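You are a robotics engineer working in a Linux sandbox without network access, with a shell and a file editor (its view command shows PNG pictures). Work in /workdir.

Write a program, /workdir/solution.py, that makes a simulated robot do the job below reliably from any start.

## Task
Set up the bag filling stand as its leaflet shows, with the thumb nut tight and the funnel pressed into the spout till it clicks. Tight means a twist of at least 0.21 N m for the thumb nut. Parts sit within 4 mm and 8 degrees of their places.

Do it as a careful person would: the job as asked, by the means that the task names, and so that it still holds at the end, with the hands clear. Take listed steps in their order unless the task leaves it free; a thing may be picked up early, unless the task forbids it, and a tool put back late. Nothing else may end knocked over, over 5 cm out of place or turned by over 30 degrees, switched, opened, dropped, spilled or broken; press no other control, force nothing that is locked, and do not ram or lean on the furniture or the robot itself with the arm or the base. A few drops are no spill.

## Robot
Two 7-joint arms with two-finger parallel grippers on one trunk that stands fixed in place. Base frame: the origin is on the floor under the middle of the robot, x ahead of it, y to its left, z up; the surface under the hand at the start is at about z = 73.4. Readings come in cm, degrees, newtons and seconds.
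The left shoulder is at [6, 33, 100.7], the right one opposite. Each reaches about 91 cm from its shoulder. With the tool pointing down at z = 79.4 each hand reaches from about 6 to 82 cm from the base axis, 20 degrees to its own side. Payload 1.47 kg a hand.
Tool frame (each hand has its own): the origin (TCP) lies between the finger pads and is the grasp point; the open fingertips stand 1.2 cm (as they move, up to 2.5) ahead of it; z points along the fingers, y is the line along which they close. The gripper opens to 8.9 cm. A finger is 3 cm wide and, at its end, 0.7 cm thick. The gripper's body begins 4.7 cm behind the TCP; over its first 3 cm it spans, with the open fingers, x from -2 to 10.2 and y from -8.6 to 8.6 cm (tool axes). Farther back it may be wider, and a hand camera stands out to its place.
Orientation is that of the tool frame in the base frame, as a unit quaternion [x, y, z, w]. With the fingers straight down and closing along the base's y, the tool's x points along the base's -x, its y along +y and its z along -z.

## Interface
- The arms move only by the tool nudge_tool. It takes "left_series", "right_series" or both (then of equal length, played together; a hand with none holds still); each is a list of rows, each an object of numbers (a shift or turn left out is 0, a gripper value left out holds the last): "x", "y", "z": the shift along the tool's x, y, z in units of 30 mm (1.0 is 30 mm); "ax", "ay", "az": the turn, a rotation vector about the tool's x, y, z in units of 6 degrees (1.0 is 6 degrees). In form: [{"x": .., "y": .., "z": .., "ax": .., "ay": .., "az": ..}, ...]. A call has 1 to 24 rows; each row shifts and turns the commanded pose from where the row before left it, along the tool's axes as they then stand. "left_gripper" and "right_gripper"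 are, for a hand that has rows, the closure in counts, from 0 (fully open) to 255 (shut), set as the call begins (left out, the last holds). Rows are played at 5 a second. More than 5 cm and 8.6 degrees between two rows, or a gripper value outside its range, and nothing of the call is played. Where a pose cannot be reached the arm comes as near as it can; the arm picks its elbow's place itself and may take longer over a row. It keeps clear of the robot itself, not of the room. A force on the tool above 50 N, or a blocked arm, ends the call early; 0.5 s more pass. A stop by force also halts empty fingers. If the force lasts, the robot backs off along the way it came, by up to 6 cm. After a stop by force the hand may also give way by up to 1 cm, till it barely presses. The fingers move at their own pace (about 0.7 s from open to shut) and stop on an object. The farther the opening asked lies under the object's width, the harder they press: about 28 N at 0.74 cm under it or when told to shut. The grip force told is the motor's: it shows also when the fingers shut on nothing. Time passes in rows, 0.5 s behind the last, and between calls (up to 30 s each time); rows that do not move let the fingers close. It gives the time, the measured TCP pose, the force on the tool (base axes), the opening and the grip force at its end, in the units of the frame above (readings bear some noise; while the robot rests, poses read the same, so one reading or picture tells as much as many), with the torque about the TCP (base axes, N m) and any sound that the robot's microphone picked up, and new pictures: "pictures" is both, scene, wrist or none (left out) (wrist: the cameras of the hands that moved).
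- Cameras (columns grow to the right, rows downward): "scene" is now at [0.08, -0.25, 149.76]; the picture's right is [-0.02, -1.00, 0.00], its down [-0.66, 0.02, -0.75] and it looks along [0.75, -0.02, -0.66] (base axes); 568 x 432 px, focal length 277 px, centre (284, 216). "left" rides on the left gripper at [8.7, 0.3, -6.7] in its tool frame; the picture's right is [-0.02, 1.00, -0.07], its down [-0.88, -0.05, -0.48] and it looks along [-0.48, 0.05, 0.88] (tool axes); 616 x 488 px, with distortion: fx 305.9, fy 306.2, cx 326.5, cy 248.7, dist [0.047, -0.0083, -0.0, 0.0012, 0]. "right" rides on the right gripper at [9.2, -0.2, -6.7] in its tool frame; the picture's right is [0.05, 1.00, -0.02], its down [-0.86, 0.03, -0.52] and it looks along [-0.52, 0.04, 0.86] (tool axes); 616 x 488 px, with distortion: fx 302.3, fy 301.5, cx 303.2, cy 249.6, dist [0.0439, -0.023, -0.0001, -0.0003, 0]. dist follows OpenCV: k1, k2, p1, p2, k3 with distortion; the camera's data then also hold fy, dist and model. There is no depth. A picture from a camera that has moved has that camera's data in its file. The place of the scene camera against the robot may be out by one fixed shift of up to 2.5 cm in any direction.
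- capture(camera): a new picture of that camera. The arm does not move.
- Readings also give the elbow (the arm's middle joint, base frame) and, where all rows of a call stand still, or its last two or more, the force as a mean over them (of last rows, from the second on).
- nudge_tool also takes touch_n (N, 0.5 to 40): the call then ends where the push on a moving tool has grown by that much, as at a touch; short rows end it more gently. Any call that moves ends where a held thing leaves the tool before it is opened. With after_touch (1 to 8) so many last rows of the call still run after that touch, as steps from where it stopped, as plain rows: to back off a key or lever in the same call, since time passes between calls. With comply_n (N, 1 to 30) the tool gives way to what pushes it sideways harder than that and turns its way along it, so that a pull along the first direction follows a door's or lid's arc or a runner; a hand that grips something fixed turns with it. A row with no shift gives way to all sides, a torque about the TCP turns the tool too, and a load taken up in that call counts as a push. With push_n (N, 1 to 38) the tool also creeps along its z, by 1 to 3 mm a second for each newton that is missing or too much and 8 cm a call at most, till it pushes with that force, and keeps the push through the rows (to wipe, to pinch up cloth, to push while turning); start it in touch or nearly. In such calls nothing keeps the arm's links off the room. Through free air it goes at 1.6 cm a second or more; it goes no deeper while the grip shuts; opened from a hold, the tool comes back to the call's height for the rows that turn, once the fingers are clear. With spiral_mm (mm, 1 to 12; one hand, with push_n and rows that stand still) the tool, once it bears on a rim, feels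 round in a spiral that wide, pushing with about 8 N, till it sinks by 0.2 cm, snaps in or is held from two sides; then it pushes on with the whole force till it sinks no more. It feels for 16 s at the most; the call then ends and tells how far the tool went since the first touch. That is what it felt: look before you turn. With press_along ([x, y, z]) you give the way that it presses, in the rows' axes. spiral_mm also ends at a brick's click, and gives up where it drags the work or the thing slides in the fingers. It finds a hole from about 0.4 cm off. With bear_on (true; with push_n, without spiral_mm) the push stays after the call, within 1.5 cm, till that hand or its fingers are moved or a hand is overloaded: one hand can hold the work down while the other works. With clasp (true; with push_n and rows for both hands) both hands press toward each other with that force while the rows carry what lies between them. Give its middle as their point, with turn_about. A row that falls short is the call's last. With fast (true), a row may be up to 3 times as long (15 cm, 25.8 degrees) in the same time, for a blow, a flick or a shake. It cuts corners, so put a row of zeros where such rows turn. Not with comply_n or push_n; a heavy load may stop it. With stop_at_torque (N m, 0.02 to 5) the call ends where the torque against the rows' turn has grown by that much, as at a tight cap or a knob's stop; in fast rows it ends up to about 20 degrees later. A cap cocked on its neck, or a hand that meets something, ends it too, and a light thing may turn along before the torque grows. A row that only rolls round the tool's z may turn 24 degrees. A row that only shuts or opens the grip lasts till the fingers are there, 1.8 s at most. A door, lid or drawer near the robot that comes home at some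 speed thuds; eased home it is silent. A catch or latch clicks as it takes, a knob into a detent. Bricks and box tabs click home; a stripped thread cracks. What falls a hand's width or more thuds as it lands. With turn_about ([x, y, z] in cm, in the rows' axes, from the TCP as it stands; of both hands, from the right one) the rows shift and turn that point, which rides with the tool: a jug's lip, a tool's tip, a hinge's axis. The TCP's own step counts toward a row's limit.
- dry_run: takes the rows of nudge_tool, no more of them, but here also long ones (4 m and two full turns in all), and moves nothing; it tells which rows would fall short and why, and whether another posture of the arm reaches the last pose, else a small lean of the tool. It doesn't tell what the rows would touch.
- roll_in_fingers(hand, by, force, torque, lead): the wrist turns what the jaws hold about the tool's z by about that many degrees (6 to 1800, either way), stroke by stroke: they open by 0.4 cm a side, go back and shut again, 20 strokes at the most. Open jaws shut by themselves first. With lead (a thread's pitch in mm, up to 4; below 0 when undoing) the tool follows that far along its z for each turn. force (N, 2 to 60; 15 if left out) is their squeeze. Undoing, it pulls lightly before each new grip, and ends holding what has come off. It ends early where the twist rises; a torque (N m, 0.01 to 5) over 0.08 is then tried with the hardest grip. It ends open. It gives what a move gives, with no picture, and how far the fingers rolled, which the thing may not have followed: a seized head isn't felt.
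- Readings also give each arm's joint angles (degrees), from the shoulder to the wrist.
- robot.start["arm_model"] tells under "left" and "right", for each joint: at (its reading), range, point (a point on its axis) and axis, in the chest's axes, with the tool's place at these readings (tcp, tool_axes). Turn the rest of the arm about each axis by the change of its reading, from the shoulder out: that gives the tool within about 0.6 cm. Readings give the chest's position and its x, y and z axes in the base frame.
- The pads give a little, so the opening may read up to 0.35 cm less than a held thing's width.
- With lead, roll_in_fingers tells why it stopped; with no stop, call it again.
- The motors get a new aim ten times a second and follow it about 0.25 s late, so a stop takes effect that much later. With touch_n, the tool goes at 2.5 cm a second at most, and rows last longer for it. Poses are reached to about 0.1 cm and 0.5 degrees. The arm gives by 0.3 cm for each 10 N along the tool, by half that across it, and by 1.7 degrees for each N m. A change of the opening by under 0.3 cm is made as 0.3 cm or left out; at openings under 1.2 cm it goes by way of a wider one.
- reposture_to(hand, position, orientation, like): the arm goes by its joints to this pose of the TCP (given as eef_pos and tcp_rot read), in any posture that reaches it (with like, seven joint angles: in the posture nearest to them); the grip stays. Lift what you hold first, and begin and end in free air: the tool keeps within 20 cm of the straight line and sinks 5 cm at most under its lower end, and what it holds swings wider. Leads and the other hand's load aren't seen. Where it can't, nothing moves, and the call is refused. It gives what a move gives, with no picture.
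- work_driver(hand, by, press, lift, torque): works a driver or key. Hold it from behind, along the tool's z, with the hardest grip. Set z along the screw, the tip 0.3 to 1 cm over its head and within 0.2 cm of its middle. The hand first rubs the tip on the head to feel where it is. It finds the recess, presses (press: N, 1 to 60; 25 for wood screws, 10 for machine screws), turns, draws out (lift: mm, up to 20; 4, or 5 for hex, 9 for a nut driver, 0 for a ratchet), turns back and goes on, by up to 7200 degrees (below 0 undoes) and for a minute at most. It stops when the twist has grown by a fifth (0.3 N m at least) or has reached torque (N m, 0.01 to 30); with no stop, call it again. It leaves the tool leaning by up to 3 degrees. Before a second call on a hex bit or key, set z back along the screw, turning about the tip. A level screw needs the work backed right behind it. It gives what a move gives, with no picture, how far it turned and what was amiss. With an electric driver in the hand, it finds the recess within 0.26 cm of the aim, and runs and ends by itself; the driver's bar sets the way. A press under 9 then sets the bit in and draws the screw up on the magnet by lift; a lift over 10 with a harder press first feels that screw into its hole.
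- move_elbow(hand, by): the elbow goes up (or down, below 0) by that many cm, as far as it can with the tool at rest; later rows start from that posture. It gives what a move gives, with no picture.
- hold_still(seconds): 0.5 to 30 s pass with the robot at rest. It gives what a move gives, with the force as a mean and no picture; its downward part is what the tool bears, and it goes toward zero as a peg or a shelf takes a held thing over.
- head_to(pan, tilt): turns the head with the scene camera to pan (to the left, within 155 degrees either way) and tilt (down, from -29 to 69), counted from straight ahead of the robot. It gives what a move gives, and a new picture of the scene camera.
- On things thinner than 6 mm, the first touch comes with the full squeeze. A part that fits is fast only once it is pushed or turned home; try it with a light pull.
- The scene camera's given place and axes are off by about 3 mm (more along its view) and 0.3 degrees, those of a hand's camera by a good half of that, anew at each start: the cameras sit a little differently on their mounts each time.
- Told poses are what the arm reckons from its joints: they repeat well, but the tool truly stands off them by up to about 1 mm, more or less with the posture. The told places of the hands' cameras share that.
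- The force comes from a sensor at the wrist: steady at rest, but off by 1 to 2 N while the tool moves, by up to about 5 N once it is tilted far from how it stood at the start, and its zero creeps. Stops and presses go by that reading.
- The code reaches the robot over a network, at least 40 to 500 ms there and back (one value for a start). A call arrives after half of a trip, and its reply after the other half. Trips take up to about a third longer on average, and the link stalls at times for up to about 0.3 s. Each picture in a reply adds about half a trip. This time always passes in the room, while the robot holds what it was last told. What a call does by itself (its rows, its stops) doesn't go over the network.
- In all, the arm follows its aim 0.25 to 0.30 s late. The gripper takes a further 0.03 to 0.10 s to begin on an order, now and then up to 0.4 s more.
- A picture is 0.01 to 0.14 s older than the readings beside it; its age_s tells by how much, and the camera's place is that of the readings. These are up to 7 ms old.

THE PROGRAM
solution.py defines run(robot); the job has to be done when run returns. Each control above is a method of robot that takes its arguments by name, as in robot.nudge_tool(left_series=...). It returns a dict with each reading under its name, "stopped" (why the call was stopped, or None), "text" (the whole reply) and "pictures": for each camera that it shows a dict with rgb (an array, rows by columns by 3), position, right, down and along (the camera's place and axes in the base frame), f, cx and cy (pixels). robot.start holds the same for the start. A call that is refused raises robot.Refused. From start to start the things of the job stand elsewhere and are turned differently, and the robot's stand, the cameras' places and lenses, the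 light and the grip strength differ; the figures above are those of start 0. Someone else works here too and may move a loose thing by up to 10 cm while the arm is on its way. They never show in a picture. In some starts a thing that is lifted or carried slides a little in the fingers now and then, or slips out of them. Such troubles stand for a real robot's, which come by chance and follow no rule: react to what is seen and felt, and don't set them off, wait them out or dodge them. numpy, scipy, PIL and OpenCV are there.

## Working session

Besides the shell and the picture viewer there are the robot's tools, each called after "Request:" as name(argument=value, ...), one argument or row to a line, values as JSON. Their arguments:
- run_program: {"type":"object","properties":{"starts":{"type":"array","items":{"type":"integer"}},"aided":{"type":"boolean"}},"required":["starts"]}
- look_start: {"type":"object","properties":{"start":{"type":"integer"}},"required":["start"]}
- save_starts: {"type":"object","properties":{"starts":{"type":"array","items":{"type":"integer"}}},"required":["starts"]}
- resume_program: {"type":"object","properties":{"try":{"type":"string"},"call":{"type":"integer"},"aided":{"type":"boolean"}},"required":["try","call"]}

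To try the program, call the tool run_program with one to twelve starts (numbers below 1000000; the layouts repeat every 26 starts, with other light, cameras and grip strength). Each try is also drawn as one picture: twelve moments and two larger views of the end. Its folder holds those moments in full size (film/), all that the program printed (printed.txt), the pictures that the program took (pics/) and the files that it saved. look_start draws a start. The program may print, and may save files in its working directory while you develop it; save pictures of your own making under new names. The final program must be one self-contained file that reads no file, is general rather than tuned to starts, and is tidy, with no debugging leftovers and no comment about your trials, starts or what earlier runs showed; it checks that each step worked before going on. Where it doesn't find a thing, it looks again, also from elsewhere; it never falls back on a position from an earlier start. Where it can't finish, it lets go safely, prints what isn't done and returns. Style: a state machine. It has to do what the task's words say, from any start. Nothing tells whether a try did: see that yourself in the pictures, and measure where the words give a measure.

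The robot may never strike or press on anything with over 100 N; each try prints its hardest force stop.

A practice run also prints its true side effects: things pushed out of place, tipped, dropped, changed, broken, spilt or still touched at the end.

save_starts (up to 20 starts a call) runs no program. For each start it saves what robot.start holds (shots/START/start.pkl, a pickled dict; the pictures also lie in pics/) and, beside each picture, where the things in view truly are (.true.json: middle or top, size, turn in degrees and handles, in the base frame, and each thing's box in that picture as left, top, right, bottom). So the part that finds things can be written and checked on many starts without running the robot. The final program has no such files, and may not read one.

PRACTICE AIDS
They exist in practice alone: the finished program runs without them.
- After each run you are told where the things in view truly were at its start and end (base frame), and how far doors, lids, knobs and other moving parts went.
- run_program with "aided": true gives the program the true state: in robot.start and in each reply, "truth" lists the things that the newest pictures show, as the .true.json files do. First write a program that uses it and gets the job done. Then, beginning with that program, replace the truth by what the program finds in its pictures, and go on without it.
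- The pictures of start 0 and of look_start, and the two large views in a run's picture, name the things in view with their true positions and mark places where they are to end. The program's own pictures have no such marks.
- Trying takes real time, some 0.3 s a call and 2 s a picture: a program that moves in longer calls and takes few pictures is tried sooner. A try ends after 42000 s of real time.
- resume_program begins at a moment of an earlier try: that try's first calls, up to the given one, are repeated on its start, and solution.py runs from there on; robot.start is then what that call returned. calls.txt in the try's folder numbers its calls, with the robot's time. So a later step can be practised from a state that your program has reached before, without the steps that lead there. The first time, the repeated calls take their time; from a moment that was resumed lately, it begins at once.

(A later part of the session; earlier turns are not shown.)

View /workdir/dev/m.png

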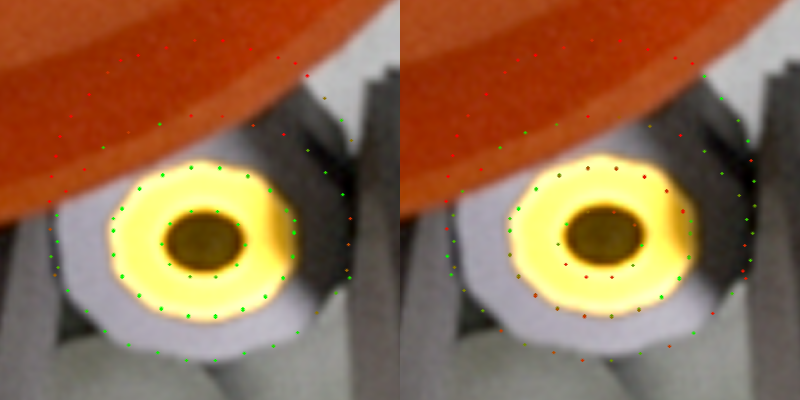

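```bash
cd /workdir && wc -l src/*.py && cat src/a_geometry.py src/b_shapes.py src/c_parts.py
```

```text
   81 src/a_geometry.py
   86 src/b_shapes.py
  163 src/c_parts.py
   69 src/d_kinematics.py
  285 src/e_vision.py
  179 src/f_hand.py
   64 src/g_planner.py
  315 src/h_world.py
  412 src/i_job.py
 1654 total
import collections
import contextlib
import functools
import itertools

import cv2
import numpy as np
from scipy import ndimage
from scipy.spatial import cKDTree
from scipy.spatial.transform import Rotation

# ----------------------------------------------------------------------------
# Rigid motions: 4 x 4 matrices, lengths in cm, angles in degrees
# ----------------------------------------------------------------------------

X, Y, Z = np.eye(3)


def unit(v):
    v = np.asarray(v, float)
    return v / np.maximum(np.linalg.norm(v, axis=-1, keepdims=True), 1e-12)


def frame(rotation=np.eye(3), origin=(0, 0, 0)):
    pose = np.eye(4)
    pose[:3, :3], pose[:3, 3] = rotation, origin
    return pose


def shift(vector):
    return frame(origin=vector)


def turn(rotation_vector, about=(0, 0, 0)):
    rotation = Rotation.from_rotvec(np.array(rotation_vector, float), degrees=True).as_matrix()
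    return frame(rotation, about - rotation @ about)


def twist(change, about=(0, 0, 0)):
    """The motion by three shifts and a rotation vector."""
    return shift(change[:3]) @ turn(change[3:], about)


def turn_vector(rotation):
    return Rotation.from_matrix(rotation[:3, :3]).as_rotvec(degrees=True)


def inv(pose):
    return np.linalg.inv(pose)


def apply(pose, points):
    return np.asarray(points, float) @ pose[:3, :3].T + pose[:3, 3]


def angle_between(a, b):
    return float(np.degrees(np.arccos(np.clip(unit(a) @ unit(b), -1, 1))))


def swing(a, b):
    """The shortest rotation vector that takes direction a to direction b."""
    return unit(np.cross(a, b)) * angle_between(a, b)


def heading(vector):
    return float(np.degrees(np.arctan2(vector[1], vector[0])))


def wrap(angle):
    return (angle + 180) % 360 - 180


def apart(poses, pose):
    """How far poses are from a pose, with 8 degrees counting as about 1 cm."""
    return np.linalg.norm((poses - pose)[..., :3, :] * [5, 5, 5, 1], axis=(-2, -1))


def closest(poses, pose):
    return poses[apart(poses, pose).argmin()]


# ----------------------------------------------------------------------------
# Shapes
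# ----------------------------------------------------------------------------

def lathe(profile, sides=48, at=(0, 0, 0)):
    """Quads of a closed, anticlockwise (radius, height) profile swept round z; radii are to the flats."""
    angles = (np.arange(sides + 1) + 0.5) * 2 * np.pi / sides
    rim = np.c_[np.cos(angles), np.sin(angles), 0 * angles] / np.cos(np.pi / sides)
    rings = [radius * rim + height * Z + at for radius, height in profile]
    return np.concatenate([np.stack([a[:-1], a[1:], b[1:], b[:-1]], 1)
                           for a, b in zip(rings, rings[1:] + rings[:1])])


def cuboid(low, high):
    low, high = np.minimum(low, high), np.maximum(low, high)
    corners = np.array(list(itertools.product(*zip(low, high))), float)
    return corners[[[0, 1, 3, 2], [4, 6, 7, 5], [0, 4, 5, 1], [2, 3, 7, 6], [0, 2, 6, 4], [1, 5, 7, 3]]]


def quad_normals(quads):
    return np.cross(quads[:, 2] - quads[:, 0], quads[:, 3] - quads[:, 1]) / 2


def hidden(points, quads):
    """Which points lie behind one of the quads, seen from the origin."""
    quads = quads[(quad_normals(quads) * quads[:, 0]).sum(1) < 0]
    a, b, c = np.concatenate([quads[:, [0, 1, 2]], quads[:, [0, 2, 3]]]).transpose(1, 0, 2)
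    volume = (a * np.cross(b, c)).sum(1, keepdims=True)
    solid = volume[:, 0] < -1e-6
    nearer = (points - 0.06 * unit(points)).T.astype(np.float32)
    u, v, w = ((np.cross(p, q)[solid] / volume[solid]).astype(np.float32) @ nearer
               for p, q in ((b, c), (c, a), (a, b)))
    return ((np.minimum(np.minimum(u, v), w) > 0) & (u + v + w > 1)).any(0)


class Shape:
    """A solid made of quads, with points along its edges and over its skin."""

    def __init__(self, *pieces):
        quads = np.concatenate(pieces)
        self.quads = quads[np.linalg.norm(quad_normals(quads), axis=1) > 1e-7]
        self.normals = unit(quad_normals(self.quads))
        self.corners = np.unique(self.quads.reshape(-1, 3).round(4), axis=0)
        self.low, self.high = self.corners.min(0), self.corners.max(0)
        self.middle = (self.low + self.high) / 2
        self.radius = np.linalg.norm(self.corners - self.middle, axis=1).max()
        self._sample_edges()
        self._sample_skin()

    def _sample_edges(self, spacing=0.35):
        faces = {}
        for index, quad in enumerate(self.quads.round(4).tolist()):
            for a, b in zip(quad, quad[1:] + quad[:1]):
                if a != b:
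                    faces.setdefault(tuple(sorted((tuple(a), tuple(b)))), []).append(index)
        rows = []
        for (a, b), pair in faces.items():
            along = np.subtract(b, a)
            length = np.linalg.norm(along)
            count = max(1, round(length / spacing))
            rows += [(*(a + along * (i + 0.5) / count), *(along / length), length / count, pair[0], pair[-1])
                     for i in range(count)]
        rows = np.array(rows)
        self.edge_points, self.edge_ways, self.edge_lengths = rows[:, :3], rows[:, 3:6], rows[:, 6]
        self.edge_faces = self.normals[rows[:, 7:].astype(int)]
        self.edge_sharp = (self.edge_faces[:, 0] * self.edge_faces[:, 1]).sum(1) < 0.79

    def _sample_skin(self, spacing=0.5):
        points, normals = [], []
        for (a, b, c, d), normal in zip(self.quads, self.normals):
            across, along = (1 + int(2 * np.linalg.norm(side) / spacing) for side in (b - a, d - a))
            u, v = (g.reshape(-1, 1) for g in np.meshgrid((np.arange(across) + 0.5) / across,
                                                          (np.arange(along) + 0.5) / along))
            points.append((1 - v) * (a + u * (b - a)) + v * (d + u * (c - d)))
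            normals.append(np.tile(normal, (len(u), 1)))
        points, normals = np.concatenate(points), np.concatenate(normals)
        keep = np.unique(np.c_[np.floor(points / spacing), normals[:, 2] > 0], axis=0, return_index=True)[1]
        self.skin, self.skin_normals = points[keep], normals[keep]

    def edges_seen_from(self, eye):
        """Indices of the edge points on the outline or on a crease that the shape itself does not hide."""
        facing = np.einsum('nfk,nk->nf', self.edge_faces, eye - self.edge_points) > 0
        index = np.flatnonzero((facing[:, 0] != facing[:, 1]) | (self.edge_sharp & facing.all(1)))
        return index[~hidden(self.edge_points[index] - eye, self.quads - eye)]


# ----------------------------------------------------------------------------
# The stand and its parts. Each stands on its origin with z up. The base's
# origin is under the post, and its ring lies toward -x.
# ----------------------------------------------------------------------------

BASE, DISH, SLEEVE, RING_ARM, NUT, SPOUT, FUNNEL = (
    'stand base', 'spill dish', 'spacer sleeve', 'ring arm', 'thumb nut', 'bag spout', 'funnel')
LEAFLET_ORDER = (DISH, SLEEVE, RING_ARM, NUT, SPOUT, FUNNEL)

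SPAN, PLATE, POST_TOP = 7.89, 1.15, 16.92
SLEEVE_LENGTH, ARM_HEIGHT, NUT_HEIGHT, SPOUT_HEIGHT, SPOUT_TUBE, FUNNEL_NECK = 12.87, 1.5, 1.4, 6.25, 4.7, 1.4
NUT_LEAD_IN, THREAD_PITCH, CATCH = 0.44, 0.125, 0.3
ARM_TOP = PLATE + SLEEVE_LENGTH + ARM_HEIGHT

PIECES = {
    BASE: [cuboid((-13.35, -6.16, 0), (2.32, 6.16, PLATE)),
           lathe([(3.9, PLATE), (4.31, PLATE), (4.31, 1.82), (3.9, 1.82)], at=-SPAN * X),
           lathe([(0, PLATE), (.57, PLATE), (.57, 15.35), (.42, ARM_TOP), (0, ARM_TOP)], 4),
           lathe([(0, ARM_TOP), (.36, ARM_TOP), (.36, POST_TOP), (0, POST_TOP)], 16)],
    DISH: [lathe([(0, 0), (3.79, 0), (3.79, .75), (4.39, 2.5), (4.08, 2.5), (3.52, .88), (3.5, .88), (3.5, .4), (0, .4)])],
    SLEEVE: [lathe([(.89, 0), (1.26, 0), (1.26, SLEEVE_LENGTH), (.89, SLEEVE_LENGTH)], 32)],
    RING_ARM: [lathe([(1.86, 0), (2.65, 0), (2.65, ARM_HEIGHT), (1.86, ARM_HEIGHT)], at=-SPAN * X),
               cuboid((-5.4, -1.03, 0), (-1.53, 1.03, ARM_HEIGHT)),
               lathe([(.64, 0), (1.53, 0), (1.53, ARM_HEIGHT), (.64, ARM_HEIGHT)], 4)],
    NUT: [lathe([(.39, 0), (.84, 0), (.84, .02), (1.36, .02), (1.45, .2), (1.45, 1.2), (1.36, 1.38), (.84, 1.38),
                 (.84, NUT_HEIGHT), (.39, NUT_HEIGHT)], 10)],
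    SPOUT: [lathe([(1.4, 0), (1.59, 0), (1.75, .45), (1.75, SPOUT_TUBE), (2.28, SPOUT_TUBE), (2.28, SPOUT_HEIGHT),
                   (1.52, SPOUT_HEIGHT)], 32)],
    FUNNEL: [lathe([(1.2, 0), (1.39, 0), (1.39, FUNNEL_NECK), (1.98, FUNNEL_NECK), (1.98, 2.44), (1.5, 2.44),
                    (5.09, 6.22), (5.14, 7.66), (4.88, 7.66), (4.88, 6.27), (1.17, 2.46)])],
}

# The hue of each part (None for grey), how far it may stray, and the share of the part that shows it.
PAINT = {BASE: (None, 0, 1), DISH: (-4, 22, .85), SLEEVE: (None, 0, 1), RING_ARM: (-120, 35, .85),
         NUT: (80, 25, .25), SPOUT: (None, 0, 1), FUNNEL: (32, 18, .85)}

# The ways in which each part can lie on the table, as turns about x and then y. The first is upright.
RESTS = {BASE: [(0, 0)], DISH: [(0, 0), (180, 0)], SLEEVE: [(0, 0), (90, 0)], RING_ARM: [(0, 0), (90, 6.8)],
         NUT: [(0, 0), (0, 90)], SPOUT: [(0, 0), (83, 0), (180, 0)], FUNNEL: [(0, 0), (59, 0), (180, 0)]}

# How a part that is not to be had upright is put down: on its side, or so that it sinks upright by itself.
HALFWAY = {DISH: (76, 0), RING_ARM: (45, 0), FUNNEL: (78, 0)}

# The part that each one goes onto, its place there, and how far above that place the two first meet.
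SEATS = {
    BASE: (None, (0, 0, 0), 0),
    DISH: (BASE, (-SPAN, 0, PLATE + .05), 0.65),
    SLEEVE: (BASE, (0, 0, PLATE + .05), POST_TOP - PLATE),
    RING_ARM: (BASE, (0, 0, ARM_TOP - ARM_HEIGHT + .05), POST_TOP - ARM_TOP + ARM_HEIGHT),
    NUT: (BASE, (0, 0, POST_TOP - NUT_LEAD_IN), NUT_LEAD_IN),
    SPOUT: (RING_ARM, (-SPAN, 0, ARM_HEIGHT - SPOUT_TUBE), SPOUT_TUBE),
    FUNNEL: (SPOUT, (0, 0, SPOUT_HEIGHT - FUNNEL_NECK), FUNNEL_NECK),
}

# point: what the finger ends reach, closing along x. width: what lies between the pads. pitch: how far the hand
# may lean about that line. turn: how the pinch is turned from upright. fits: whether the part can be fitted so.
Pinch = collections.namedtuple('Pinch', 'point width pitch turn fits', defaults=(0 * Z, True))
PINCHES = {
    BASE: [],
    DISH: [Pinch((3.62, 0, 1.1), .6, 30, 17 * Y), Pinch((0, 0, 1.1), 8.05, 60, 180 * X, False)],
    SLEEVE: [Pinch((0, 0, 9.8), 2.52, 60)],
    RING_ARM: [Pinch((0, 0, .25), 3.06, 40, 90 * Z), Pinch((-3.5, .4, .75), 1.5, 10, 120 * unit((1, -1, 1)), False),
               *(Pinch((-SPAN, 0, .25), 5.3, 40, angle * Z, False) for angle in (55, 90, 125))],
    NUT: [Pinch((0, 0, .3), 2.9, 60)],
    SPOUT: [Pinch((0, 0, 4.95), 4.56, 60), Pinch((0, 0, 3), 3.5, 60, 180 * X, False)],
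    FUNNEL: [Pinch((4.86, 0, 6.05), .55, 60), Pinch((0, 0, 2.2), 3.96, 50, 180 * X, False)],
}

Hold = collections.namedtuple('Hold', 'cost pose width opening fits')


class Part:
    """A part at its true size: its shape, the ways to hold it, and where it is believed to be."""

    def __init__(self, name, scale):
        self.name, self.pose, self.found = name, None, False
        self.shape = Shape(*(scale * piece for piece in PIECES[name]))
        self.hub = scale * np.array((-SPAN, 0, PLATE)) if name == BASE else self.shape.middle
        *self.rests, self.halfway = [self.grounded(turn(Y * pitch) @ turn(X * roll) @ shift(-self.hub), 0)
                                     for roll, pitch in [*RESTS[name], HALFWAY.get(name, RESTS[name][:2][-1])]]
        self.host, seat, entry = SEATS[name]
        self.seat, self.entry = shift(scale * np.array(seat)), scale * entry
        self.round = name not in (BASE, RING_ARM)
        count = 1 if not self.round else 10 if name == NUT else 24
        flips = (0, 180) if name in (SLEEVE, RING_ARM, NUT) else (0,)
        self.symmetries = np.array([turn(X * flip, self.hub) @ turn(Z * 360 * i / count)
                                    for flip in flips for i in range(count)])
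        self.holds = sorted((hold for pinch in PINCHES[name] for hold in self._holds(pinch, scale)),
                            key=lambda hold: hold.cost)

    def _holds(self, pinch, scale):
        """The tool's poses in the part's frame that keep a good piece of the pads on the pinched place."""
        place, width = shift(scale * np.array(pinch.point)) @ turn(pinch.turn) @ frame(np.c_[Y, X, -Z]), scale * pinch.width
        rolls = (0,) if self.round and pinch.point[0] == 0 else (0, 180)
        for pitch, roll in itertools.product(range(-pinch.pitch, pinch.pitch + 1, 10), rolls):
            side = -1 if pitch > 0 else 1
            for aside in (0, 1.2) if abs(pitch) > 35 else (0,):
                corner = side * (FINGER_HALF_WIDTH * max(1 - abs(pitch) / 45, 0) + aside)
                pose = (place @ turn(Z * roll) @ shift(corner * X) @ turn(Y * pitch)
                        @ shift((-side * FINGER_HALF_WIDTH, 0, -finger_reach(width))))
                yield Hold(abs(pitch) / (10 if self.name == NUT else 30) + aside, pose, width,
                           min(width + JAW_ROOM, FULL_OPENING), pinch.fits)

    def grounded(self, pose, level):
        return shift(Z * (level - apply(pose, self.shape.corners)[:, 2].min())) @ pose

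    def nearest_rest(self, pose):
        """The index of the rest that the pose is nearest to, and the pose tipped into that rest."""
        ups = np.array([(rest @ self.symmetries)[:, 2, :3] for rest in self.rests])
        index, symmetry = np.unravel_index((ups @ pose[2, :3]).argmax(), ups.shape[:2])
        up = ups[index, symmetry]
        if self.round:
            up = unit(pose[2, :3] * [1, 1, 0]) * np.hypot(*up[:2]) + up * Z
        return index, turn(swing(pose[:3, :3] @ up, Z), apply(pose, self.hub)) @ pose

    def skin(self):
        return apply(self.pose, self.shape.skin)

    def place(self):
        return apply(self.pose, self.hub)


# ----------------------------------------------------------------------------
# The gripper's shape, in the tool's frame
# ----------------------------------------------------------------------------

FULL_OPENING, FINGER_HALF_WIDTH = 8.87, 1.5
JAW_ROOM, RELEASE, BACK_OFF = 2.0, 1.5, 5.0


def finger_reach(opening):
    return float(np.interp(opening, [0, 1.9, 3.3, 4.7, 5.8, 6.8, 7.9, FULL_OPENING],
                           [2.44, 2.52, 2.47, 2.32, 2.14, 1.92, 1.59, 1.21]))


def gripper_boxes(opening, camera):
    """Boxes (low and high corners) round the fingers, their links, the body, the camera and the wrist."""
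    tip, pad, half = finger_reach(opening), min(opening, FULL_OPENING) / 2, FINGER_HALF_WIDTH
    finger = np.array([[(-half, pad, tip - 1.1), (half, pad + 0.7, tip)],
                       [(-half, pad, tip - 4.0), (half, pad + 1.3, tip - 1.1)],
                       [(-half, pad, tip - 5.7), (half, pad + 2.8, tip - 4.0)],
                       [(-half, pad, -9.0), (half, 5.4 + 0.8 * pad, tip - 5.7)]])
    body = np.array([[(-2.6, -5.3, -8), (2.6, 5.3, -4.7)],
                     [(-5.9, -5.3, -19), (3.8, 5.3, -8)],
                     [camera + (-1.8, -1.8, -3.3), camera + (2.6, 1.8, 1.0)],
                     [(3, -1.5, -12.5), (camera[0], 1.5, camera[2] - 1.2)],
                     [(-11, -11, -33), (11, 11, -20)]])
    return np.sort(np.concatenate([finger, finger * [1, -1, 1], body]), axis=1)


def gap_to_boxes(points, boxes):
    """The least distance from the points to the boxes; below zero where one lies inside."""
    least = np.inf
    for low, high in boxes:
        outside = np.maximum(low - points, points - high)
        worst = outside.max(1)
        near = worst < min(least, 6.0)
        if near.any():
            gaps = np.linalg.norm(np.maximum(outside[near], 0), axis=1) + np.minimum(worst[near], 0)
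            least = min(least, gaps.min())
    return float(min(least, 6.0))
```

```bash
cd /workdir && cat src/d_kinematics.py src/e_vision.py
```

```text
# ----------------------------------------------------------------------------
# Arm kinematics
# ----------------------------------------------------------------------------

class Arm:
    """One arm's chain of joints, in the base frame."""

    ROLL_LIMIT = 150
    EASY_POSTURE = np.array([0., 20, 0, 95, 0, 60, 0])

    def __init__(self, model, chest):
        self.rest = np.array(model['at'])
        self.limits = np.array(model['range'])
        self.points = apply(chest, model['point'])
        self.axes = unit(np.array(model['axis']) @ chest[:3, :3].T)
        tool_axes = Rotation.from_matrix(np.array(model['tool_axes']).T).as_matrix()
        self.tool = chest @ frame(tool_axes, model['tcp'])
        self.shoulder, elbow, wrist, flange = self.points[[0, 3, 4, 6]]
        self.length = np.linalg.norm(elbow - self.shoulder) + np.linalg.norm(wrist - elbow)
        wrist_in_tool = apply(inv(self.tool), wrist)
        self.wrist_back, self.wrist_aside = -wrist_in_tool[2], np.linalg.norm(wrist_in_tool[:2])
        self.roll_sign = np.sign(self.axes[6] @ self.tool[:3, 2])

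    def forward(self, joints):
        """The tool's pose and its Jacobian (cm and degrees per degree)."""
        pose, axes, points = np.eye(4), [], []
        for axis, point, angle in zip(self.axes, self.points, joints - self.rest):
            axes.append(pose[:3, :3] @ axis)
            points.append(apply(pose, point))
            pose = pose @ turn(axis * angle, point)
        pose = pose @ self.tool
        return pose, np.r_[np.radians(np.cross(axes, pose[:3, 3] - points)).T, np.transpose(axes)]

    def follow(self, joints, poses):
        """The joint angles that track the poses with the least joint motion."""
        track = []
        for goal in poses:
            for _ in range(2):
                pose, jacobian = self.forward(joints)
                error = np.r_[goal[:3, 3] - pose[:3, 3], turn_vector(goal @ inv(pose))]
                joints = joints + jacobian.T @ np.linalg.solve(jacobian @ jacobian.T + 1e-4 * np.eye(6), error)
                track.append(joints)
        return np.array(track)

    def shoulder_in_tool(self, poses):
        return np.einsum('...ij,...i->...j', poses[..., :3, :3], self.shoulder - poses[..., :3, 3])

    def slack(self, poses):
        """How much farther the wrist could stretch at these tool poses."""
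        seen = self.shoulder_in_tool(poses)
        return self.length - np.hypot(seen[..., 2] + self.wrist_back,
                                      np.linalg.norm(seen[..., :2], axis=-1) - self.wrist_aside)

    def roll(self, poses):
        """About where the last joint stands at these tool poses, with the elbow up."""
        inward = unit((self.shoulder - poses[..., :3, 3] + self.wrist_back * poses[..., :3, 2]) * [1, 1, 0])
        along = poses[..., :3, 2]
        inward = inward - (along - Z) * ((inward * along).sum(-1) / np.maximum(1 - along[..., 2], 1e-6))[..., None]
        seen = np.einsum('...ij,...i->...j', poses[..., :3, :3], -inward)
        return -self.roll_sign * np.degrees(np.arctan2(seen[..., 1], seen[..., 0]))

    def posture(self, pose):
        """The joint angles for a tool pose with the elbow straight up."""
        joints = self.EASY_POSTURE.copy()
        joints[0] = self.axes[0, 2] * heading(pose[:3, 3] - self.wrist_back * pose[:3, 2] - self.shoulder)
        joints[6] = self.roll(pose)
        return self.follow(joints, between(self.forward(joints)[0], pose))[-1]


# ----------------------------------------------------------------------------
# Pictures, and fitting shapes to their edges
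# ----------------------------------------------------------------------------

LIGHT_RED_YELLOW = np.float32([[1 / 3, 1 / 3, 1 / 3], [1, -1, 0], [0.5, 0.5, -1]])
NO_SCREENS = np.zeros((0, 4, 3))
RECOGNISED, CERTAIN = 0.38, 0.5
SLIDES = ((0, 0, 0), (0, .7, 0), (.6, .2, 0), (-.6, .2, 0), (0, .2, 12), (0, .2, -12), (0, .2, 25), (0, .2, -25))


def camera_pose(picture):
    axes = np.transpose([picture['right'], picture['down'], picture['along']])
    return frame(Rotation.from_matrix(axes).as_matrix(), picture['position'])


def blur(image, sigma):
    return cv2.GaussianBlur(image, (0, 0), sigma)


def sample(image, pixels):
    """The image's values at a table of pixels; zero outside."""
    return cv2.remap(image, np.float32(pixels), None, cv2.INTER_LINEAR)


class View:
    """A hand camera's picture, freed of distortion and colour cast."""

    def __init__(self, hand, picture):
        self.hand, self.told = hand, camera_pose(picture)
        self.lens = np.array([[picture['f'], 0, picture['cx']],
                              [0, picture.get('fy', picture['f']), picture['cy']], [0, 0, 1]])
        self.size = picture['rgb'].shape[1::-1]
        source = cv2.initUndistortRectifyMap(self.lens, np.array(picture.get('dist', np.zeros(5)), float), None,
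                                             self.lens, self.size, cv2.CV_32FC2)[0]
        rgb = cv2.remap(np.float32(picture['rgb']), source, None, cv2.INTER_CUBIC, borderMode=cv2.BORDER_REPLICATE)
        self.inside = np.uint8(((source > 2) & (source < np.array(self.size) - 3)).all(2))
        fingers = [apply(inv(hand.mount @ hand.correction), cuboid(*box)) for box in hand.boxes()[:8]]
        self.fingers, self.clear = np.concatenate(fingers), self.inside.copy()
        for box in fingers:
            cv2.fillConvexPoly(self.clear, cv2.convexHull(np.int32(self.pixels(box).reshape(-1, 2))), 0)
        self.clear = cv2.erode(self.clear, np.ones((15, 15), np.uint8))
        rgb = np.maximum(rgb, 0) / np.maximum(np.median(rgb[self.clear > 0]), 10)
        rgb = rgb / self._cast(rgb)
        self.tones = np.log(rgb + 0.2) @ LIGHT_RED_YELLOW.T
        opposed = rgb @ LIGHT_RED_YELLOW.T
        smooth = np.dstack([blur(opposed[..., 0], 0.6), 0.8 * blur(opposed[..., 1:], 1.0)])
        gain = (self.inside / 32 / (blur(opposed[..., 0], 5) + 0.2))[..., None]
        dx, dy = gain * cv2.Scharr(smooth, -1, 1, 0), gain * cv2.Scharr(smooth, -1, 0, 1)
        self.tensor = np.float32(np.dstack([(dx * dx).sum(2), (dx * dy).sum(2), (dy * dy).sum(2)]))
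        self.grain = np.sqrt(np.median((self.tensor[..., 0] + self.tensor[..., 2])[self.clear > 0]))

    def _cast(self, rgb):
        """The commonest tint, which is the table's."""
        tints = np.log(blur(rgb, 2)[::4, ::4][self.clear[::4, ::4] > 0] + 0.02)
        tints -= tints.mean(1, keepdims=True)
        dull = np.linalg.norm(tints, axis=1)
        return np.exp(np.median(tints[dull <= max(0.3, np.percentile(dull, 10))], axis=0))

    @property
    def pose(self):
        return self.told @ self.hand.correction

    def pixels(self, points):
        """Where points given in the camera's frame show."""
        return points[..., :2] / np.maximum(points[..., 2:], 0.5) * self.lens.diagonal()[:2] + self.lens[:2, 2]

    def shows(self, points, screens):
        """Which of the points, in the camera's frame, are in the picture and behind neither a finger nor a screen."""
        pixels = self.pixels(points)
        shown = (points[:, 2] > 2) & ((pixels > 14) & (pixels < np.array(self.size) - 15)).all(1)
        shown[shown] = ~hidden(points[shown], np.concatenate([self.fingers, apply(inv(self.pose), screens)]))
        return shown

    def edges_of(self, shape, placement):
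        """A placed shape's edge points: their indices, places, and normals and lengths in the picture."""
        index = shape.edges_seen_from(inv(placement)[:3, 3])
        points = apply(placement, shape.edge_points[index])
        ways = 100 * (self.pixels(points + 0.01 * shape.edge_ways[index] @ placement[:3, :3].T) - self.pixels(points))
        return index, points, unit(ways[:, ::-1] * [1, -1]), np.linalg.norm(ways, axis=1) * shape.edge_lengths[index]

    def contrast(self, normals, pixels=None):
        """How strongly an edge with that normal shows at each pixel, in units of a just visible one."""
        xx, xy, yy = np.moveaxis(self.tensor if pixels is None else sample(self.tensor, pixels), -1, 0)
        x, y = np.moveaxis(normals, -1, 0)
        across = np.maximum(xx * x * x + 2 * xy * x * y + yy * y * y, 0)
        lengthwise = np.maximum(xx + yy - across, 0)
        return np.maximum(np.sqrt(across) - np.sqrt(lengthwise), 0) / np.hypot(0.008, 1.5 * self.grain)

    def edge_maps(self):
        """For eight normals: how much better an edge with that normal shows nearby than one across it."""
        maps = []
        for angle in np.arange(8) * np.pi / 8:
            contrast = np.float32(self.contrast(np.float32([np.cos(angle), np.sin(angle)])) * self.clear)
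            maps.append(blur(cv2.dilate(contrast ** 2 / (contrast ** 2 + 1), np.ones((3, 3))), 1.0))
        return np.float16(maps - 0.7 * np.roll(maps, 4, axis=0))

    def paint(self, name):
        """Where the picture has that part's colour."""
        hue, stray, _ = PAINT[name]
        light, red, yellow = np.moveaxis(blur(self.tones, 0.7), -1, 0)
        if hue is None:
            return np.float32((np.hypot(red, yellow) < 0.3) & (light < (-0.1 if name == SLEEVE else np.inf)))
        return np.float32((np.hypot(red, yellow) > 0.2) & (abs(wrap(np.degrees(np.arctan2(yellow, red)) - hue)) < stray))


class Outline:
    """The visible edge points of a placed shape, each with the picture's edges that lie across from it."""

    def __init__(self, view, shape, placement, screens, reach):
        index, points, normals, lengths = view.edges_of(shape, placement)
        shown = view.shows(points, screens)
        self.share, self.index = shown.mean(), index[shown]
        self.points, self.pixels = shape.edge_points[self.index], view.pixels(points[shown])
        self.normals, self.weights = normals[shown], np.minimum(lengths[shown], 8)
        steps = np.arange(-np.ceil(reach) - 1, np.ceil(reach) + 2)
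        profile = np.zeros((0, len(steps)))
        if shown.any():
            profile = view.contrast(self.normals[:, None], self.pixels[:, None] + steps[:, None] * self.normals[:, None])
        before, here, after = profile[:, :-2], profile[:, 1:-1], profile[:, 2:]
        peak = (here > before) & (here >= after)
        self.offsets = steps[1:-1] + peak * (after - before) / np.maximum(4 * here - 2 * (before + after), 1e-9)
        self.strengths = peak * here ** 2 / (here ** 2 + 1)

    def match(self, moved, tolerance):
        """For each point, moved by so many pixels: the offset of the likely edge, and how well it shows."""
        likely = self.strengths * np.exp(-0.5 * ((self.offsets - np.reshape(moved, (-1, 1))) / tolerance) ** 2)
        return (likely ** 2 * self.offsets).sum(1) / ((likely ** 2).sum(1) + 1e-12), likely.max(1)


def adjust(sightings, place, spread, tolerances):
    """Finds the parameters, each of about its spread, at which place() lays the shapes on the pictures' edges.

    A sighting is a view, a shape and the quads that may screen it; place() gives the shapes in the cameras' frames.
    """
    spread = np.asarray(spread, float)
    state, eye = np.zeros(len(spread)), np.eye(len(spread))
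    for tolerance in tolerances:
        placements = np.array(place(state * spread))
        slopes = np.array([place((state + 1e-3 * step) * spread) for step in eye]) - placements
        outlines, jacobians = [], []
        for (view, shape, screens), placement, slope in zip(sightings, placements, slopes.swapaxes(0, 1)):
            outline = Outline(view, shape, placement, screens, 3 * tolerance)
            moved = [view.pixels(apply(placement + change, outline.points)) - outline.pixels for change in slope]
            outlines.append(outline)
            jacobians.append(1e3 * (np.array(moved) * outline.normals).sum(2).T)
        step = np.zeros(len(spread))
        for _ in range(5):
            stiffness, pull = eye.copy(), -state
            for outline, jacobian in zip(outlines, jacobians):
                offsets, support = outline.match(jacobian @ step, tolerance)
                weighted = jacobian.T * (outline.weights * support / (25 * tolerance ** 2))
                stiffness, pull = stiffness + weighted @ jacobian, pull + weighted @ offsets
            step = np.linalg.solve(stiffness, pull)
        state = state + step
    return state * spread


def refine(part, pose, views, screens, spread, tolerances):
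    """The pose near the given one that fits the views best; spread is for shifts along and turns about x, y, z."""
    hub, to_cameras = apply(pose, part.hub), inv(np.array([view.pose for view in views]))
    change = adjust([(view, part.shape, screens) for view in views],
                    lambda change: to_cameras @ twist(change, hub) @ pose, spread, tolerances)
    return twist(change, hub) @ pose


def likeness(part, pose, views, screens):
    """From 0 to 1: how well the views show the part's edges and colour at that pose."""
    seen, found, painted = [], [], []
    for view in views:
        placement = inv(view.pose) @ pose
        outline = Outline(view, part.shape, placement, screens, 4)
        skin = apply(placement, part.shape.skin[::1 + len(part.shape.skin) // 200])
        skin = skin[view.shows(skin, np.concatenate([screens, apply(pose, part.shape.quads)]))]
        if outline.share < 0.2 or not len(skin):
            continue
        tolerance = np.hypot(0.9, 0.04 * view.lens[0, 0] / np.linalg.norm(apply(placement, part.hub)))
        alike = (outline.normals @ outline.normals.T) ** 8 @ outline.weights / outline.weights.sum()
        seen.append(outline.share)
        found.append(np.average(outline.match(0, tolerance)[1], weights=outline.weights / (alike + 0.05)))
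        painted.extend(sample(view.paint(part.name), view.pixels(skin)[None])[0])
    if not seen:
        return 0.0
    share, due = np.mean(painted), PAINT[part.name][2]
    colour = np.clip(min(share / (0.6 * due), 2 - (share - due) / 0.3), 0, 1)
    return float(np.dot(seen, found) / (sum(seen) + 0.1) * colour)


def stands_out(part, pose, views):
    """Whether the part's colour ends at its outline, as it does not on a larger thing of that colour."""
    around = []
    for view in views:
        hull = cv2.convexHull(np.float32(view.pixels(apply(inv(view.pose) @ pose, part.shape.corners))))[:, 0]
        halo = (hull + 5 * unit(hull - hull.mean(0)))[None]
        around.extend(sample(view.paint(part.name), halo)[sample(view.clear, halo) > 0])
    hue, _, due = PAINT[part.name]
    return hue is None or sum(around) < 0.6 * due * len(around)


def fit_held(part, grip, view, screens):
    """The likeness and the pose in the tool's frame of a held part, which may have slid or swung between the pads."""
    tool, pads = view.told @ inv(view.hand.mount), 1.7 * Z

    def fit(guess, spread, tolerances, doubt):
        change = adjust([(view, part.shape, screens)],
                        lambda change: [inv(view.pose) @ tool @ twist(change, pads) @ guess], spread, tolerances)
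        fitted = twist(change, pads) @ guess
        return likeness(part, tool @ fitted, [view], screens) - doubt, fitted

    fits = [fit(grip, (.1, .04, .06, 1, 1.5, 1), (6, 4, 2.5, 1.5, 1), 0),
            fit(grip, (.15, .1, .1, 3, 2, 1.5), (12, 8, 5, 3, 2, 1.2), 0.02)]
    fits += [fit(twist((x, 0, z, 0, angle, 0), pads) @ grip, (.4, .06, .4, 2, 8, 1.5), (12, 8, 5, 3, 2, 1.2), 0.08)
             for x, z, angle in SLIDES]
    return max(fits, key=lambda entry: entry[0])


def proposals(part, rest, view, spots):
    """The few poses, with the part lying in that way on one of the spots, that suit the view's edges best."""
    to_camera = inv(view.pose)
    hubs = apply(to_camera, spots + apply(rest, part.hub))
    size = 0.5 * min(part.shape.radius, 5) * view.lens[0, 0] / max(view.pose[2, 3] - spots[0, 2], 10)
    hints = np.dstack([view.paint(part.name) / PAINT[part.name][2], 2 * np.float32(view.edge_maps).max(0)])
    likely = (sample(blur(hints * view.clear[..., None], size), view.pixels(hubs)[None])[0] > 0.25).all(1)
    spots = spots[likely & (hubs[:, 2] > 5)]
    tiles = np.unique(spots[:, :2] // 6, axis=0, return_inverse=True)[1].ravel()
    yaws = [0] if part.round and abs(rest[2, 2]) > 0.99 else range(0, 360, 12)
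    found = []
    for tile, yaw in itertools.product(set(tiles), yaws):
        members = spots[tiles == tile]
        pose = shift(members.mean(0)) @ turn(Z * yaw) @ rest
        index, points, normals, lengths = view.edges_of(part.shape, to_camera @ pose)
        chosen = np.searchsorted(np.cumsum(lengths), (np.arange(80) + 0.5) / 80 * lengths.sum())
        offsets = members - members.mean(0)
        pixels = view.pixels(points[chosen] + (offsets @ to_camera[:3, :3].T)[:, None])
        columns, rows = np.moveaxis(np.clip(np.rint(pixels), 0, np.array(view.size) - 1).astype(int), -1, 0)
        bins = np.rint(np.arctan2(normals[chosen, 1], normals[chosen, 0]) * 8 / np.pi).astype(int) % 8
        scores = view.edge_maps[bins, rows, columns].mean(1, dtype=float)
        found.append((scores.max(), shift(offsets[scores.argmax()]) @ pose))
    return distinct(part, found, 3)


def distinct(part, scored_poses, count):
    """The best of the scored poses, leaving out those that nearly repeat a better one."""
    kept = []
    marks = part.hub + np.array([0 * Z, 3 * Z] + ([] if part.round else [4 * X]))
    for score, pose in sorted(scored_poses, key=lambda entry: -entry[0]):
        if len(kept) < count and all(np.abs(apply(pose - other, marks)).max() > 1.5 for _, other in kept):
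            kept.append((score, pose))
    return kept


def stereo_points(view, others, table):
    """Points of the things that stand on the table, from sweeping a level plane through the views."""
    def detail(picture):
        fine = blur(picture.tones, 0.8) - blur(picture.tones, 3)
        fine[..., 1:] *= 0.4
        energy = np.sqrt(blur((fine ** 2).sum(2), 3))
        return fine / (energy + 0.02)[..., None], energy

    (reference, energy), details = detail(view), [detail(other)[0] for other in others]
    rays = view.pose[:3, :3] @ inv(view.lens)
    drops = 1 / np.linspace(1 / (view.pose[2, 3] - table + 2), 1 / 14, 100)
    costs = np.empty((len(drops), *energy[::2, ::2].shape), np.float32)
    for cost, drop in zip(costs, drops):
        total, count = 0.25, 0.5
        for other, fine in zip(others, details):
            baseline = view.pose[:3, 3] - other.pose[:3, 3]
            mapping = other.lens @ other.pose[:3, :3].T @ (np.eye(3) - np.outer(baseline, Z) / drop) @ rays
            warped, clear = (cv2.warpPerspective(image, mapping, view.size, flags=cv2.INTER_LINEAR | cv2.WARP_INVERSE_MAP)
                             for image in (fine, other.clear))
            difference = cv2.transform(cv2.absdiff(warped, reference) ** 2, np.ones((1, 3)))
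            total = total + (cv2.blur(difference, (11, 11)) * clear)[::2, ::2]
            count = count + clear[::2, ::2]
        cost[:] = total / count
    best, least = costs.argmin(0), costs.min(0)
    costs[abs(np.arange(len(drops), dtype=np.int8)[:, None, None] - np.int8(best)) < 4] = np.inf
    sure = (least < 0.22) & (costs.min(0) > 1.6 * least) & ((energy > 0.02) & (view.clear > 0))[::2, ::2]
    sure &= (view.tensor[::2, ::2, [0, 2]].sum(2) > (0.01 + 2 * view.grain) ** 2) & (best < len(drops) - 1)
    rows, columns = np.nonzero(sure)
    ways = np.c_[2 * columns, 2 * rows, np.ones(len(rows))] @ rays.T
    points = view.pose[:3, 3] - ways / ways[:, 2:] * drops[best[sure], None]
    points = points[(points[:, 2] > table + 0.7) & (ways[:, 2] < -0.3)]
    return points[cKDTree(points).query_ball_point(points, 1.5, return_length=True) >= 8]
```

```bash
cd /workdir && cat src/f_hand.py src/g_planner.py
```

```text
# ----------------------------------------------------------------------------
# Moving a hand
# ----------------------------------------------------------------------------

class Setback(Exception):
    """A step did not go as meant; the state machine decides how to go on."""


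GIVE = np.array([0.025, 0.025, 0.04])
FINGERS_DOWN = frame(np.diag([1., -1, -1]))


def tool_pose(position, yaw, lean=(0, 0, 0)):
    """Fingers down with the camera toward yaw, then leant by a level rotation vector."""
    return shift(position) @ turn(lean) @ turn(Z * yaw) @ FINGERS_DOWN


def yaw_and_lean(pose):
    lean = swing(-Z, pose[:3, 2])
    return heading((turn(-lean) @ pose)[:3, 0]), lean


def between(start, goal, step=4.0, extra_turns=0):
    """Poses from just after start to goal, near enough to each other to be rows."""
    (yaw, lean), (end_yaw, end_lean) = yaw_and_lean(start), yaw_and_lean(goal)
    way, spin, tip = goal[:3, 3] - start[:3, 3], wrap(end_yaw - yaw) + 360 * extra_turns, end_lean - lean
    count = int(max(np.linalg.norm(way) / step, (abs(spin) + np.linalg.norm(tip)) / 8.2)) + 1
    return [tool_pose(start[:3, 3] + t * way, yaw + t * spin, lean + t * tip)
            for t in np.arange(1, count + 1) / count]


class Link:
    """The robot's controls, with the newest readings and the sounds heard."""

    def __init__(self, robot):
        self.robot, self.readings, self.sounds = robot, robot.start, []

    def call(self, control, **arguments):
        try:
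            reply = getattr(self.robot, control)(**arguments)
        except self.robot.Refused as refusal:
            raise Setback(f'{control} was refused: {refusal}') from refusal
        if 'left_eef_pos' in reply:
            self.readings = reply
        self.sounds.append(str(reply.get('heard', '')))
        return reply

    def heard(self, *sounds):
        return any(sound in heard for sound in sounds for heard in self.sounds)


class Hand:
    """One arm with its gripper and camera, the part that it holds, and that part's pose in the tool's frame."""

    def __init__(self, link, side):
        self.link, self.side = link, side
        start = link.robot.start
        chest = frame(np.transpose(start['chest axes']), start['chest position'])
        self.arm = Arm(start['arm_model'][side], chest)
        picture = start['pictures'].get(side) or link.call('capture', camera=side)['pictures'][side]
        self.mount = inv(self.pose) @ camera_pose(picture)
        self.correction, self.zero = np.eye(4), np.zeros(6)
        self.part = self.grip = None
        self.outward = np.sign(self.arm.shoulder[1])
        self.parking = tool_pose(self.arm.shoulder + (28, 24 * self.outward, 4), 0)
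        self.halt = tool_pose(self.arm.shoulder + (50, -10 * self.outward, 7), 0)

    def reading(self, name):
        return np.array(self.link.readings[f'{self.side}_{name}'], float)

    @property
    def pose(self):
        return frame(Rotation.from_quat(self.reading('tcp_rot')).as_matrix(), self.reading('eef_pos'))

    @property
    def opening(self):
        return float(self.reading('width'))

    def boxes(self, opening=None):
        return gripper_boxes(self.opening if opening is None else opening, self.mount[:3, 3])

    def load(self):
        return apply(self.grip, self.part.shape.skin) if self.part else None

    def rows(self, poses):
        steps = [inv(a) @ b for a, b in zip([self.pose, *poses], poses)]
        return [dict(zip(('x', 'y', 'z', 'ax', 'ay', 'az'), np.r_[step[:3, 3] / 3, turn_vector(step) / 6].tolist()))
                for step in steps]

    def play(self, poses, opening=None, **options):
        """Runs through the poses and gives the last reply; ends at the first stop."""
        rows = self.rows(poses)
        if opening is not None:
            options[f'{self.side}_gripper'] = int(np.clip(round(255 * (1 - opening / FULL_OPENING)), 0, 255))
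        for first in range(0, len(rows), 24):
            reply = self.link.call('nudge_tool', **{f'{self.side}_series': rows[first:first + 24]}, **options)
            if reply['stopped']:
                break
        if self.part and not self.holds_something():
            raise Setback(f'the {self.part.name} has slipped out of the fingers')
        return reply

    def move(self, goal, step=4.0, **options):
        return self.play(between(self.pose, goal, step), **options)

    def settle(self, goal, tolerance=0.09):
        """Goes to a nearby goal and takes up what the joints' friction left over."""
        for _ in range(3):
            error = inv(self.pose) @ goal
            if max(np.linalg.norm(error[:3, 3]), np.linalg.norm(turn_vector(error)) / 8) > tolerance:
                self.move(goal, 1.0)

    def look(self):
        return View(self, self.link.call('capture', camera=self.side)['pictures'][self.side])

    def camera_at(self, eye, yaw, lean):
        """The tool pose of that yaw and lean which puts the camera at the eye."""
        pose = tool_pose((0, 0, 0), yaw, lean)
        return shift(eye - apply(pose, self.mount[:3, 3])) @ pose

    def looking_at(self, point, distance, yaw, lean):
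        sight = (tool_pose((0, 0, 0), yaw, lean) @ self.mount)[:3, :3] @ unit((0, -0.1, 1))
        return self.camera_at(point - distance * sight, yaw, lean)

    def tare(self):
        self.zero = np.r_[self.force + self.zero[:3], self.reading('wrist_torque')]

    @property
    def force(self):
        steady = self.link.readings.get(f'{self.side}_mean force') is not None
        return self.reading('mean force' if steady else 'ft_force') - self.zero[:3]

    def torque_about(self, point):
        return self.reading('wrist_torque') - self.zero[3:] + np.cross(self.pose[:3, 3] - point, self.force) / 100

    def relax(self):
        """Gives way until the tool presses on nothing."""
        for _ in range(7):
            if np.linalg.norm(self.force) > 2:
                self.play([shift(GIVE * self.force) @ self.pose] * 4)

    def holds_something(self):
        return self.opening > 0.25 and self.reading('grip_force') > 8

    def set_opening(self, opening):
        return self.play([self.pose], opening)

    def let_go(self):
        """Takes the strain off the fingers, opens them a little and draws them back."""
        part, self.part = self.part, None
        self.relax()
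        if part:
            part.pose = self.pose @ self.grip
        self.set_opening(self.opening + RELEASE)
        self.move(self.within_reach(self.pose @ shift(-BACK_OFF * Z), 0.7), 1.0)

    def can_follow(self, poses, margin):
        track = self.arm.follow(self.reading('joint angles'), [self.pose, *poses])
        spare = np.minimum(track - self.arm.limits[:, 0], self.arm.limits[:, 1] - track)
        return bool((spare >= np.minimum(margin, spare[0] - 2)).all() and np.abs(np.diff(track, axis=0)).max() < 28)

    def straighten(self, space):
        """Where there is room, brings a strayed elbow straight up, and so the joints well within their ranges."""
        pose, joints = self.pose, self.reading('joint angles')
        posture = self.arm.posture(pose)
        way = [self.arm.forward(angles)[0] for angles in np.linspace(joints, posture, 8)]
        if (np.abs(posture - joints).max() > 30 and abs(posture[6]) < 130 and pose[2, 3] > space.table + 12
                and min(space.gap(step, self.boxes(), self.load()) for step in way) > 2.5):
            self.link.call('reposture_to', hand=self.side, position=pose[:3, 3].tolist(), like=posture.tolist(),
                           orientation=Rotation.from_matrix(pose[:3, :3]).as_quat().tolist())

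    def within_reach(self, pose, slack=1.0):
        """The pose, drawn toward the shoulder as far as it takes to reach it."""
        inward = unit((self.arm.shoulder - pose[:3, 3]) * [1, 1, 0])
        for _ in range(4):
            pose = shift(inward * max(0, slack - self.arm.slack(pose))) @ pose
        return pose


# ----------------------------------------------------------------------------
# Free space: ways to travel, to take a part and to put it down
# ----------------------------------------------------------------------------

class Space:
    """The table and the points above it that a hand and its load must keep off."""

    def __init__(self, table, points):
        self.table, self.points, self.tree = table, points, cKDTree(points)

    def gap(self, pose, boxes, load=None):
        """The least distance of the gripper and its load (points in the tool's frame) from things."""
        near = self.points[self.tree.query_ball_point(apply(pose, -13 * Z), 28)]
        gap = gap_to_boxes(apply(inv(pose), near), boxes)
        if load is not None:
            load = apply(pose, load)
            gap = min(gap, self.tree.query(load, distance_upper_bound=4)[0].min(), load[:, 2].min() - self.table)
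        return gap

    def over_table(self, pose, boxes):
        """Whether the fingers are off the table and the rest of the hand well off it."""
        heights = pose[2, 3] + (boxes * pose[2, :3]).min(1).sum(1) - self.table
        return heights[[0, 1, 4, 5]].min() > 0.1 and np.delete(heights, [0, 1, 4, 5]).min() > 1.0

    def route(self, hand, goal, opening, margin):
        """The lowest way up, across and down to the goal that is free and within the joints' ranges."""
        start, boxes, load = hand.pose, hand.boxes(max(hand.opening, opening or 0)), hand.load()
        ends = [min(0.6, self.gap(pose, boxes, load) - 0.4) for pose in (start, goal)]
        slack = min(1.5, hand.arm.slack(start), hand.arm.slack(goal))
        for height, turns in itertools.product(self.table + np.arange(6, 46, 3), (0, 1, -1)):
            over = [shift(Z * max(0, height - pose[2, 3])) @ pose for pose in (start, goal)]
            legs = [between(start, over[0], 3.2), between(*over, 3.8, turns), between(over[1], goal, 3.2)]
            if len(legs[1]) > 55:
                continue
            legs = [[hand.within_reach(pose, slack) for pose in leg] for leg in legs]
            needs = [ends[0]] * len(legs[0]) + [2.0] * len(legs[1]) + [ends[1]] * len(legs[2])
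            path = sum(legs, [])
            if all(self.gap(pose, boxes, load) >= need for pose, need in zip(path, needs)) and hand.can_follow(path, margin):
                return path
        return None

    def best_pose(self, hand, poses, opening, rise=0.0, extra=0.0, least_gap=0.15):
        """The cost and index of the best of the tool poses, each to be left backward and reached from above."""
        arm, boxes = hand.arm, hand.boxes(opening)
        variants = np.array([poses, poses @ shift(-BACK_OFF * Z), shift(rise * Z) @ poses])
        slack, roll = arm.slack(variants), np.abs(arm.roll(variants)).max(0)
        lean = np.degrees(np.arccos(np.clip(-poses[:, 2, 2], -1, 1)))
        costs = (extra + (lean / 35) ** 2 + (roll / 160) ** 4 + np.maximum(0, 1 - slack.min(0) / 5) ** 2 * 3
                 + np.maximum(0, slack.max(0) - 32) / 8)
        costs[(slack.min(0) < 1.0) | (slack.max(0) > 44) | (roll > arm.ROLL_LIMIT) | (lean > 62)] = np.inf
        best = np.inf, None
        for index in np.argsort(costs):
            if costs[index] >= best[0]:
                break
            if not self.over_table(poses[index], boxes):
                continue
            swept = boxes - np.array([BACK_OFF * Z, 0 * Z])
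            gap = self.gap(poses[index], swept)
            cost = costs[index] + 4 * max(0, 1 - gap / 3) ** 2
            if gap > least_gap and cost < best[0]:
                best = cost, index
        return best
```

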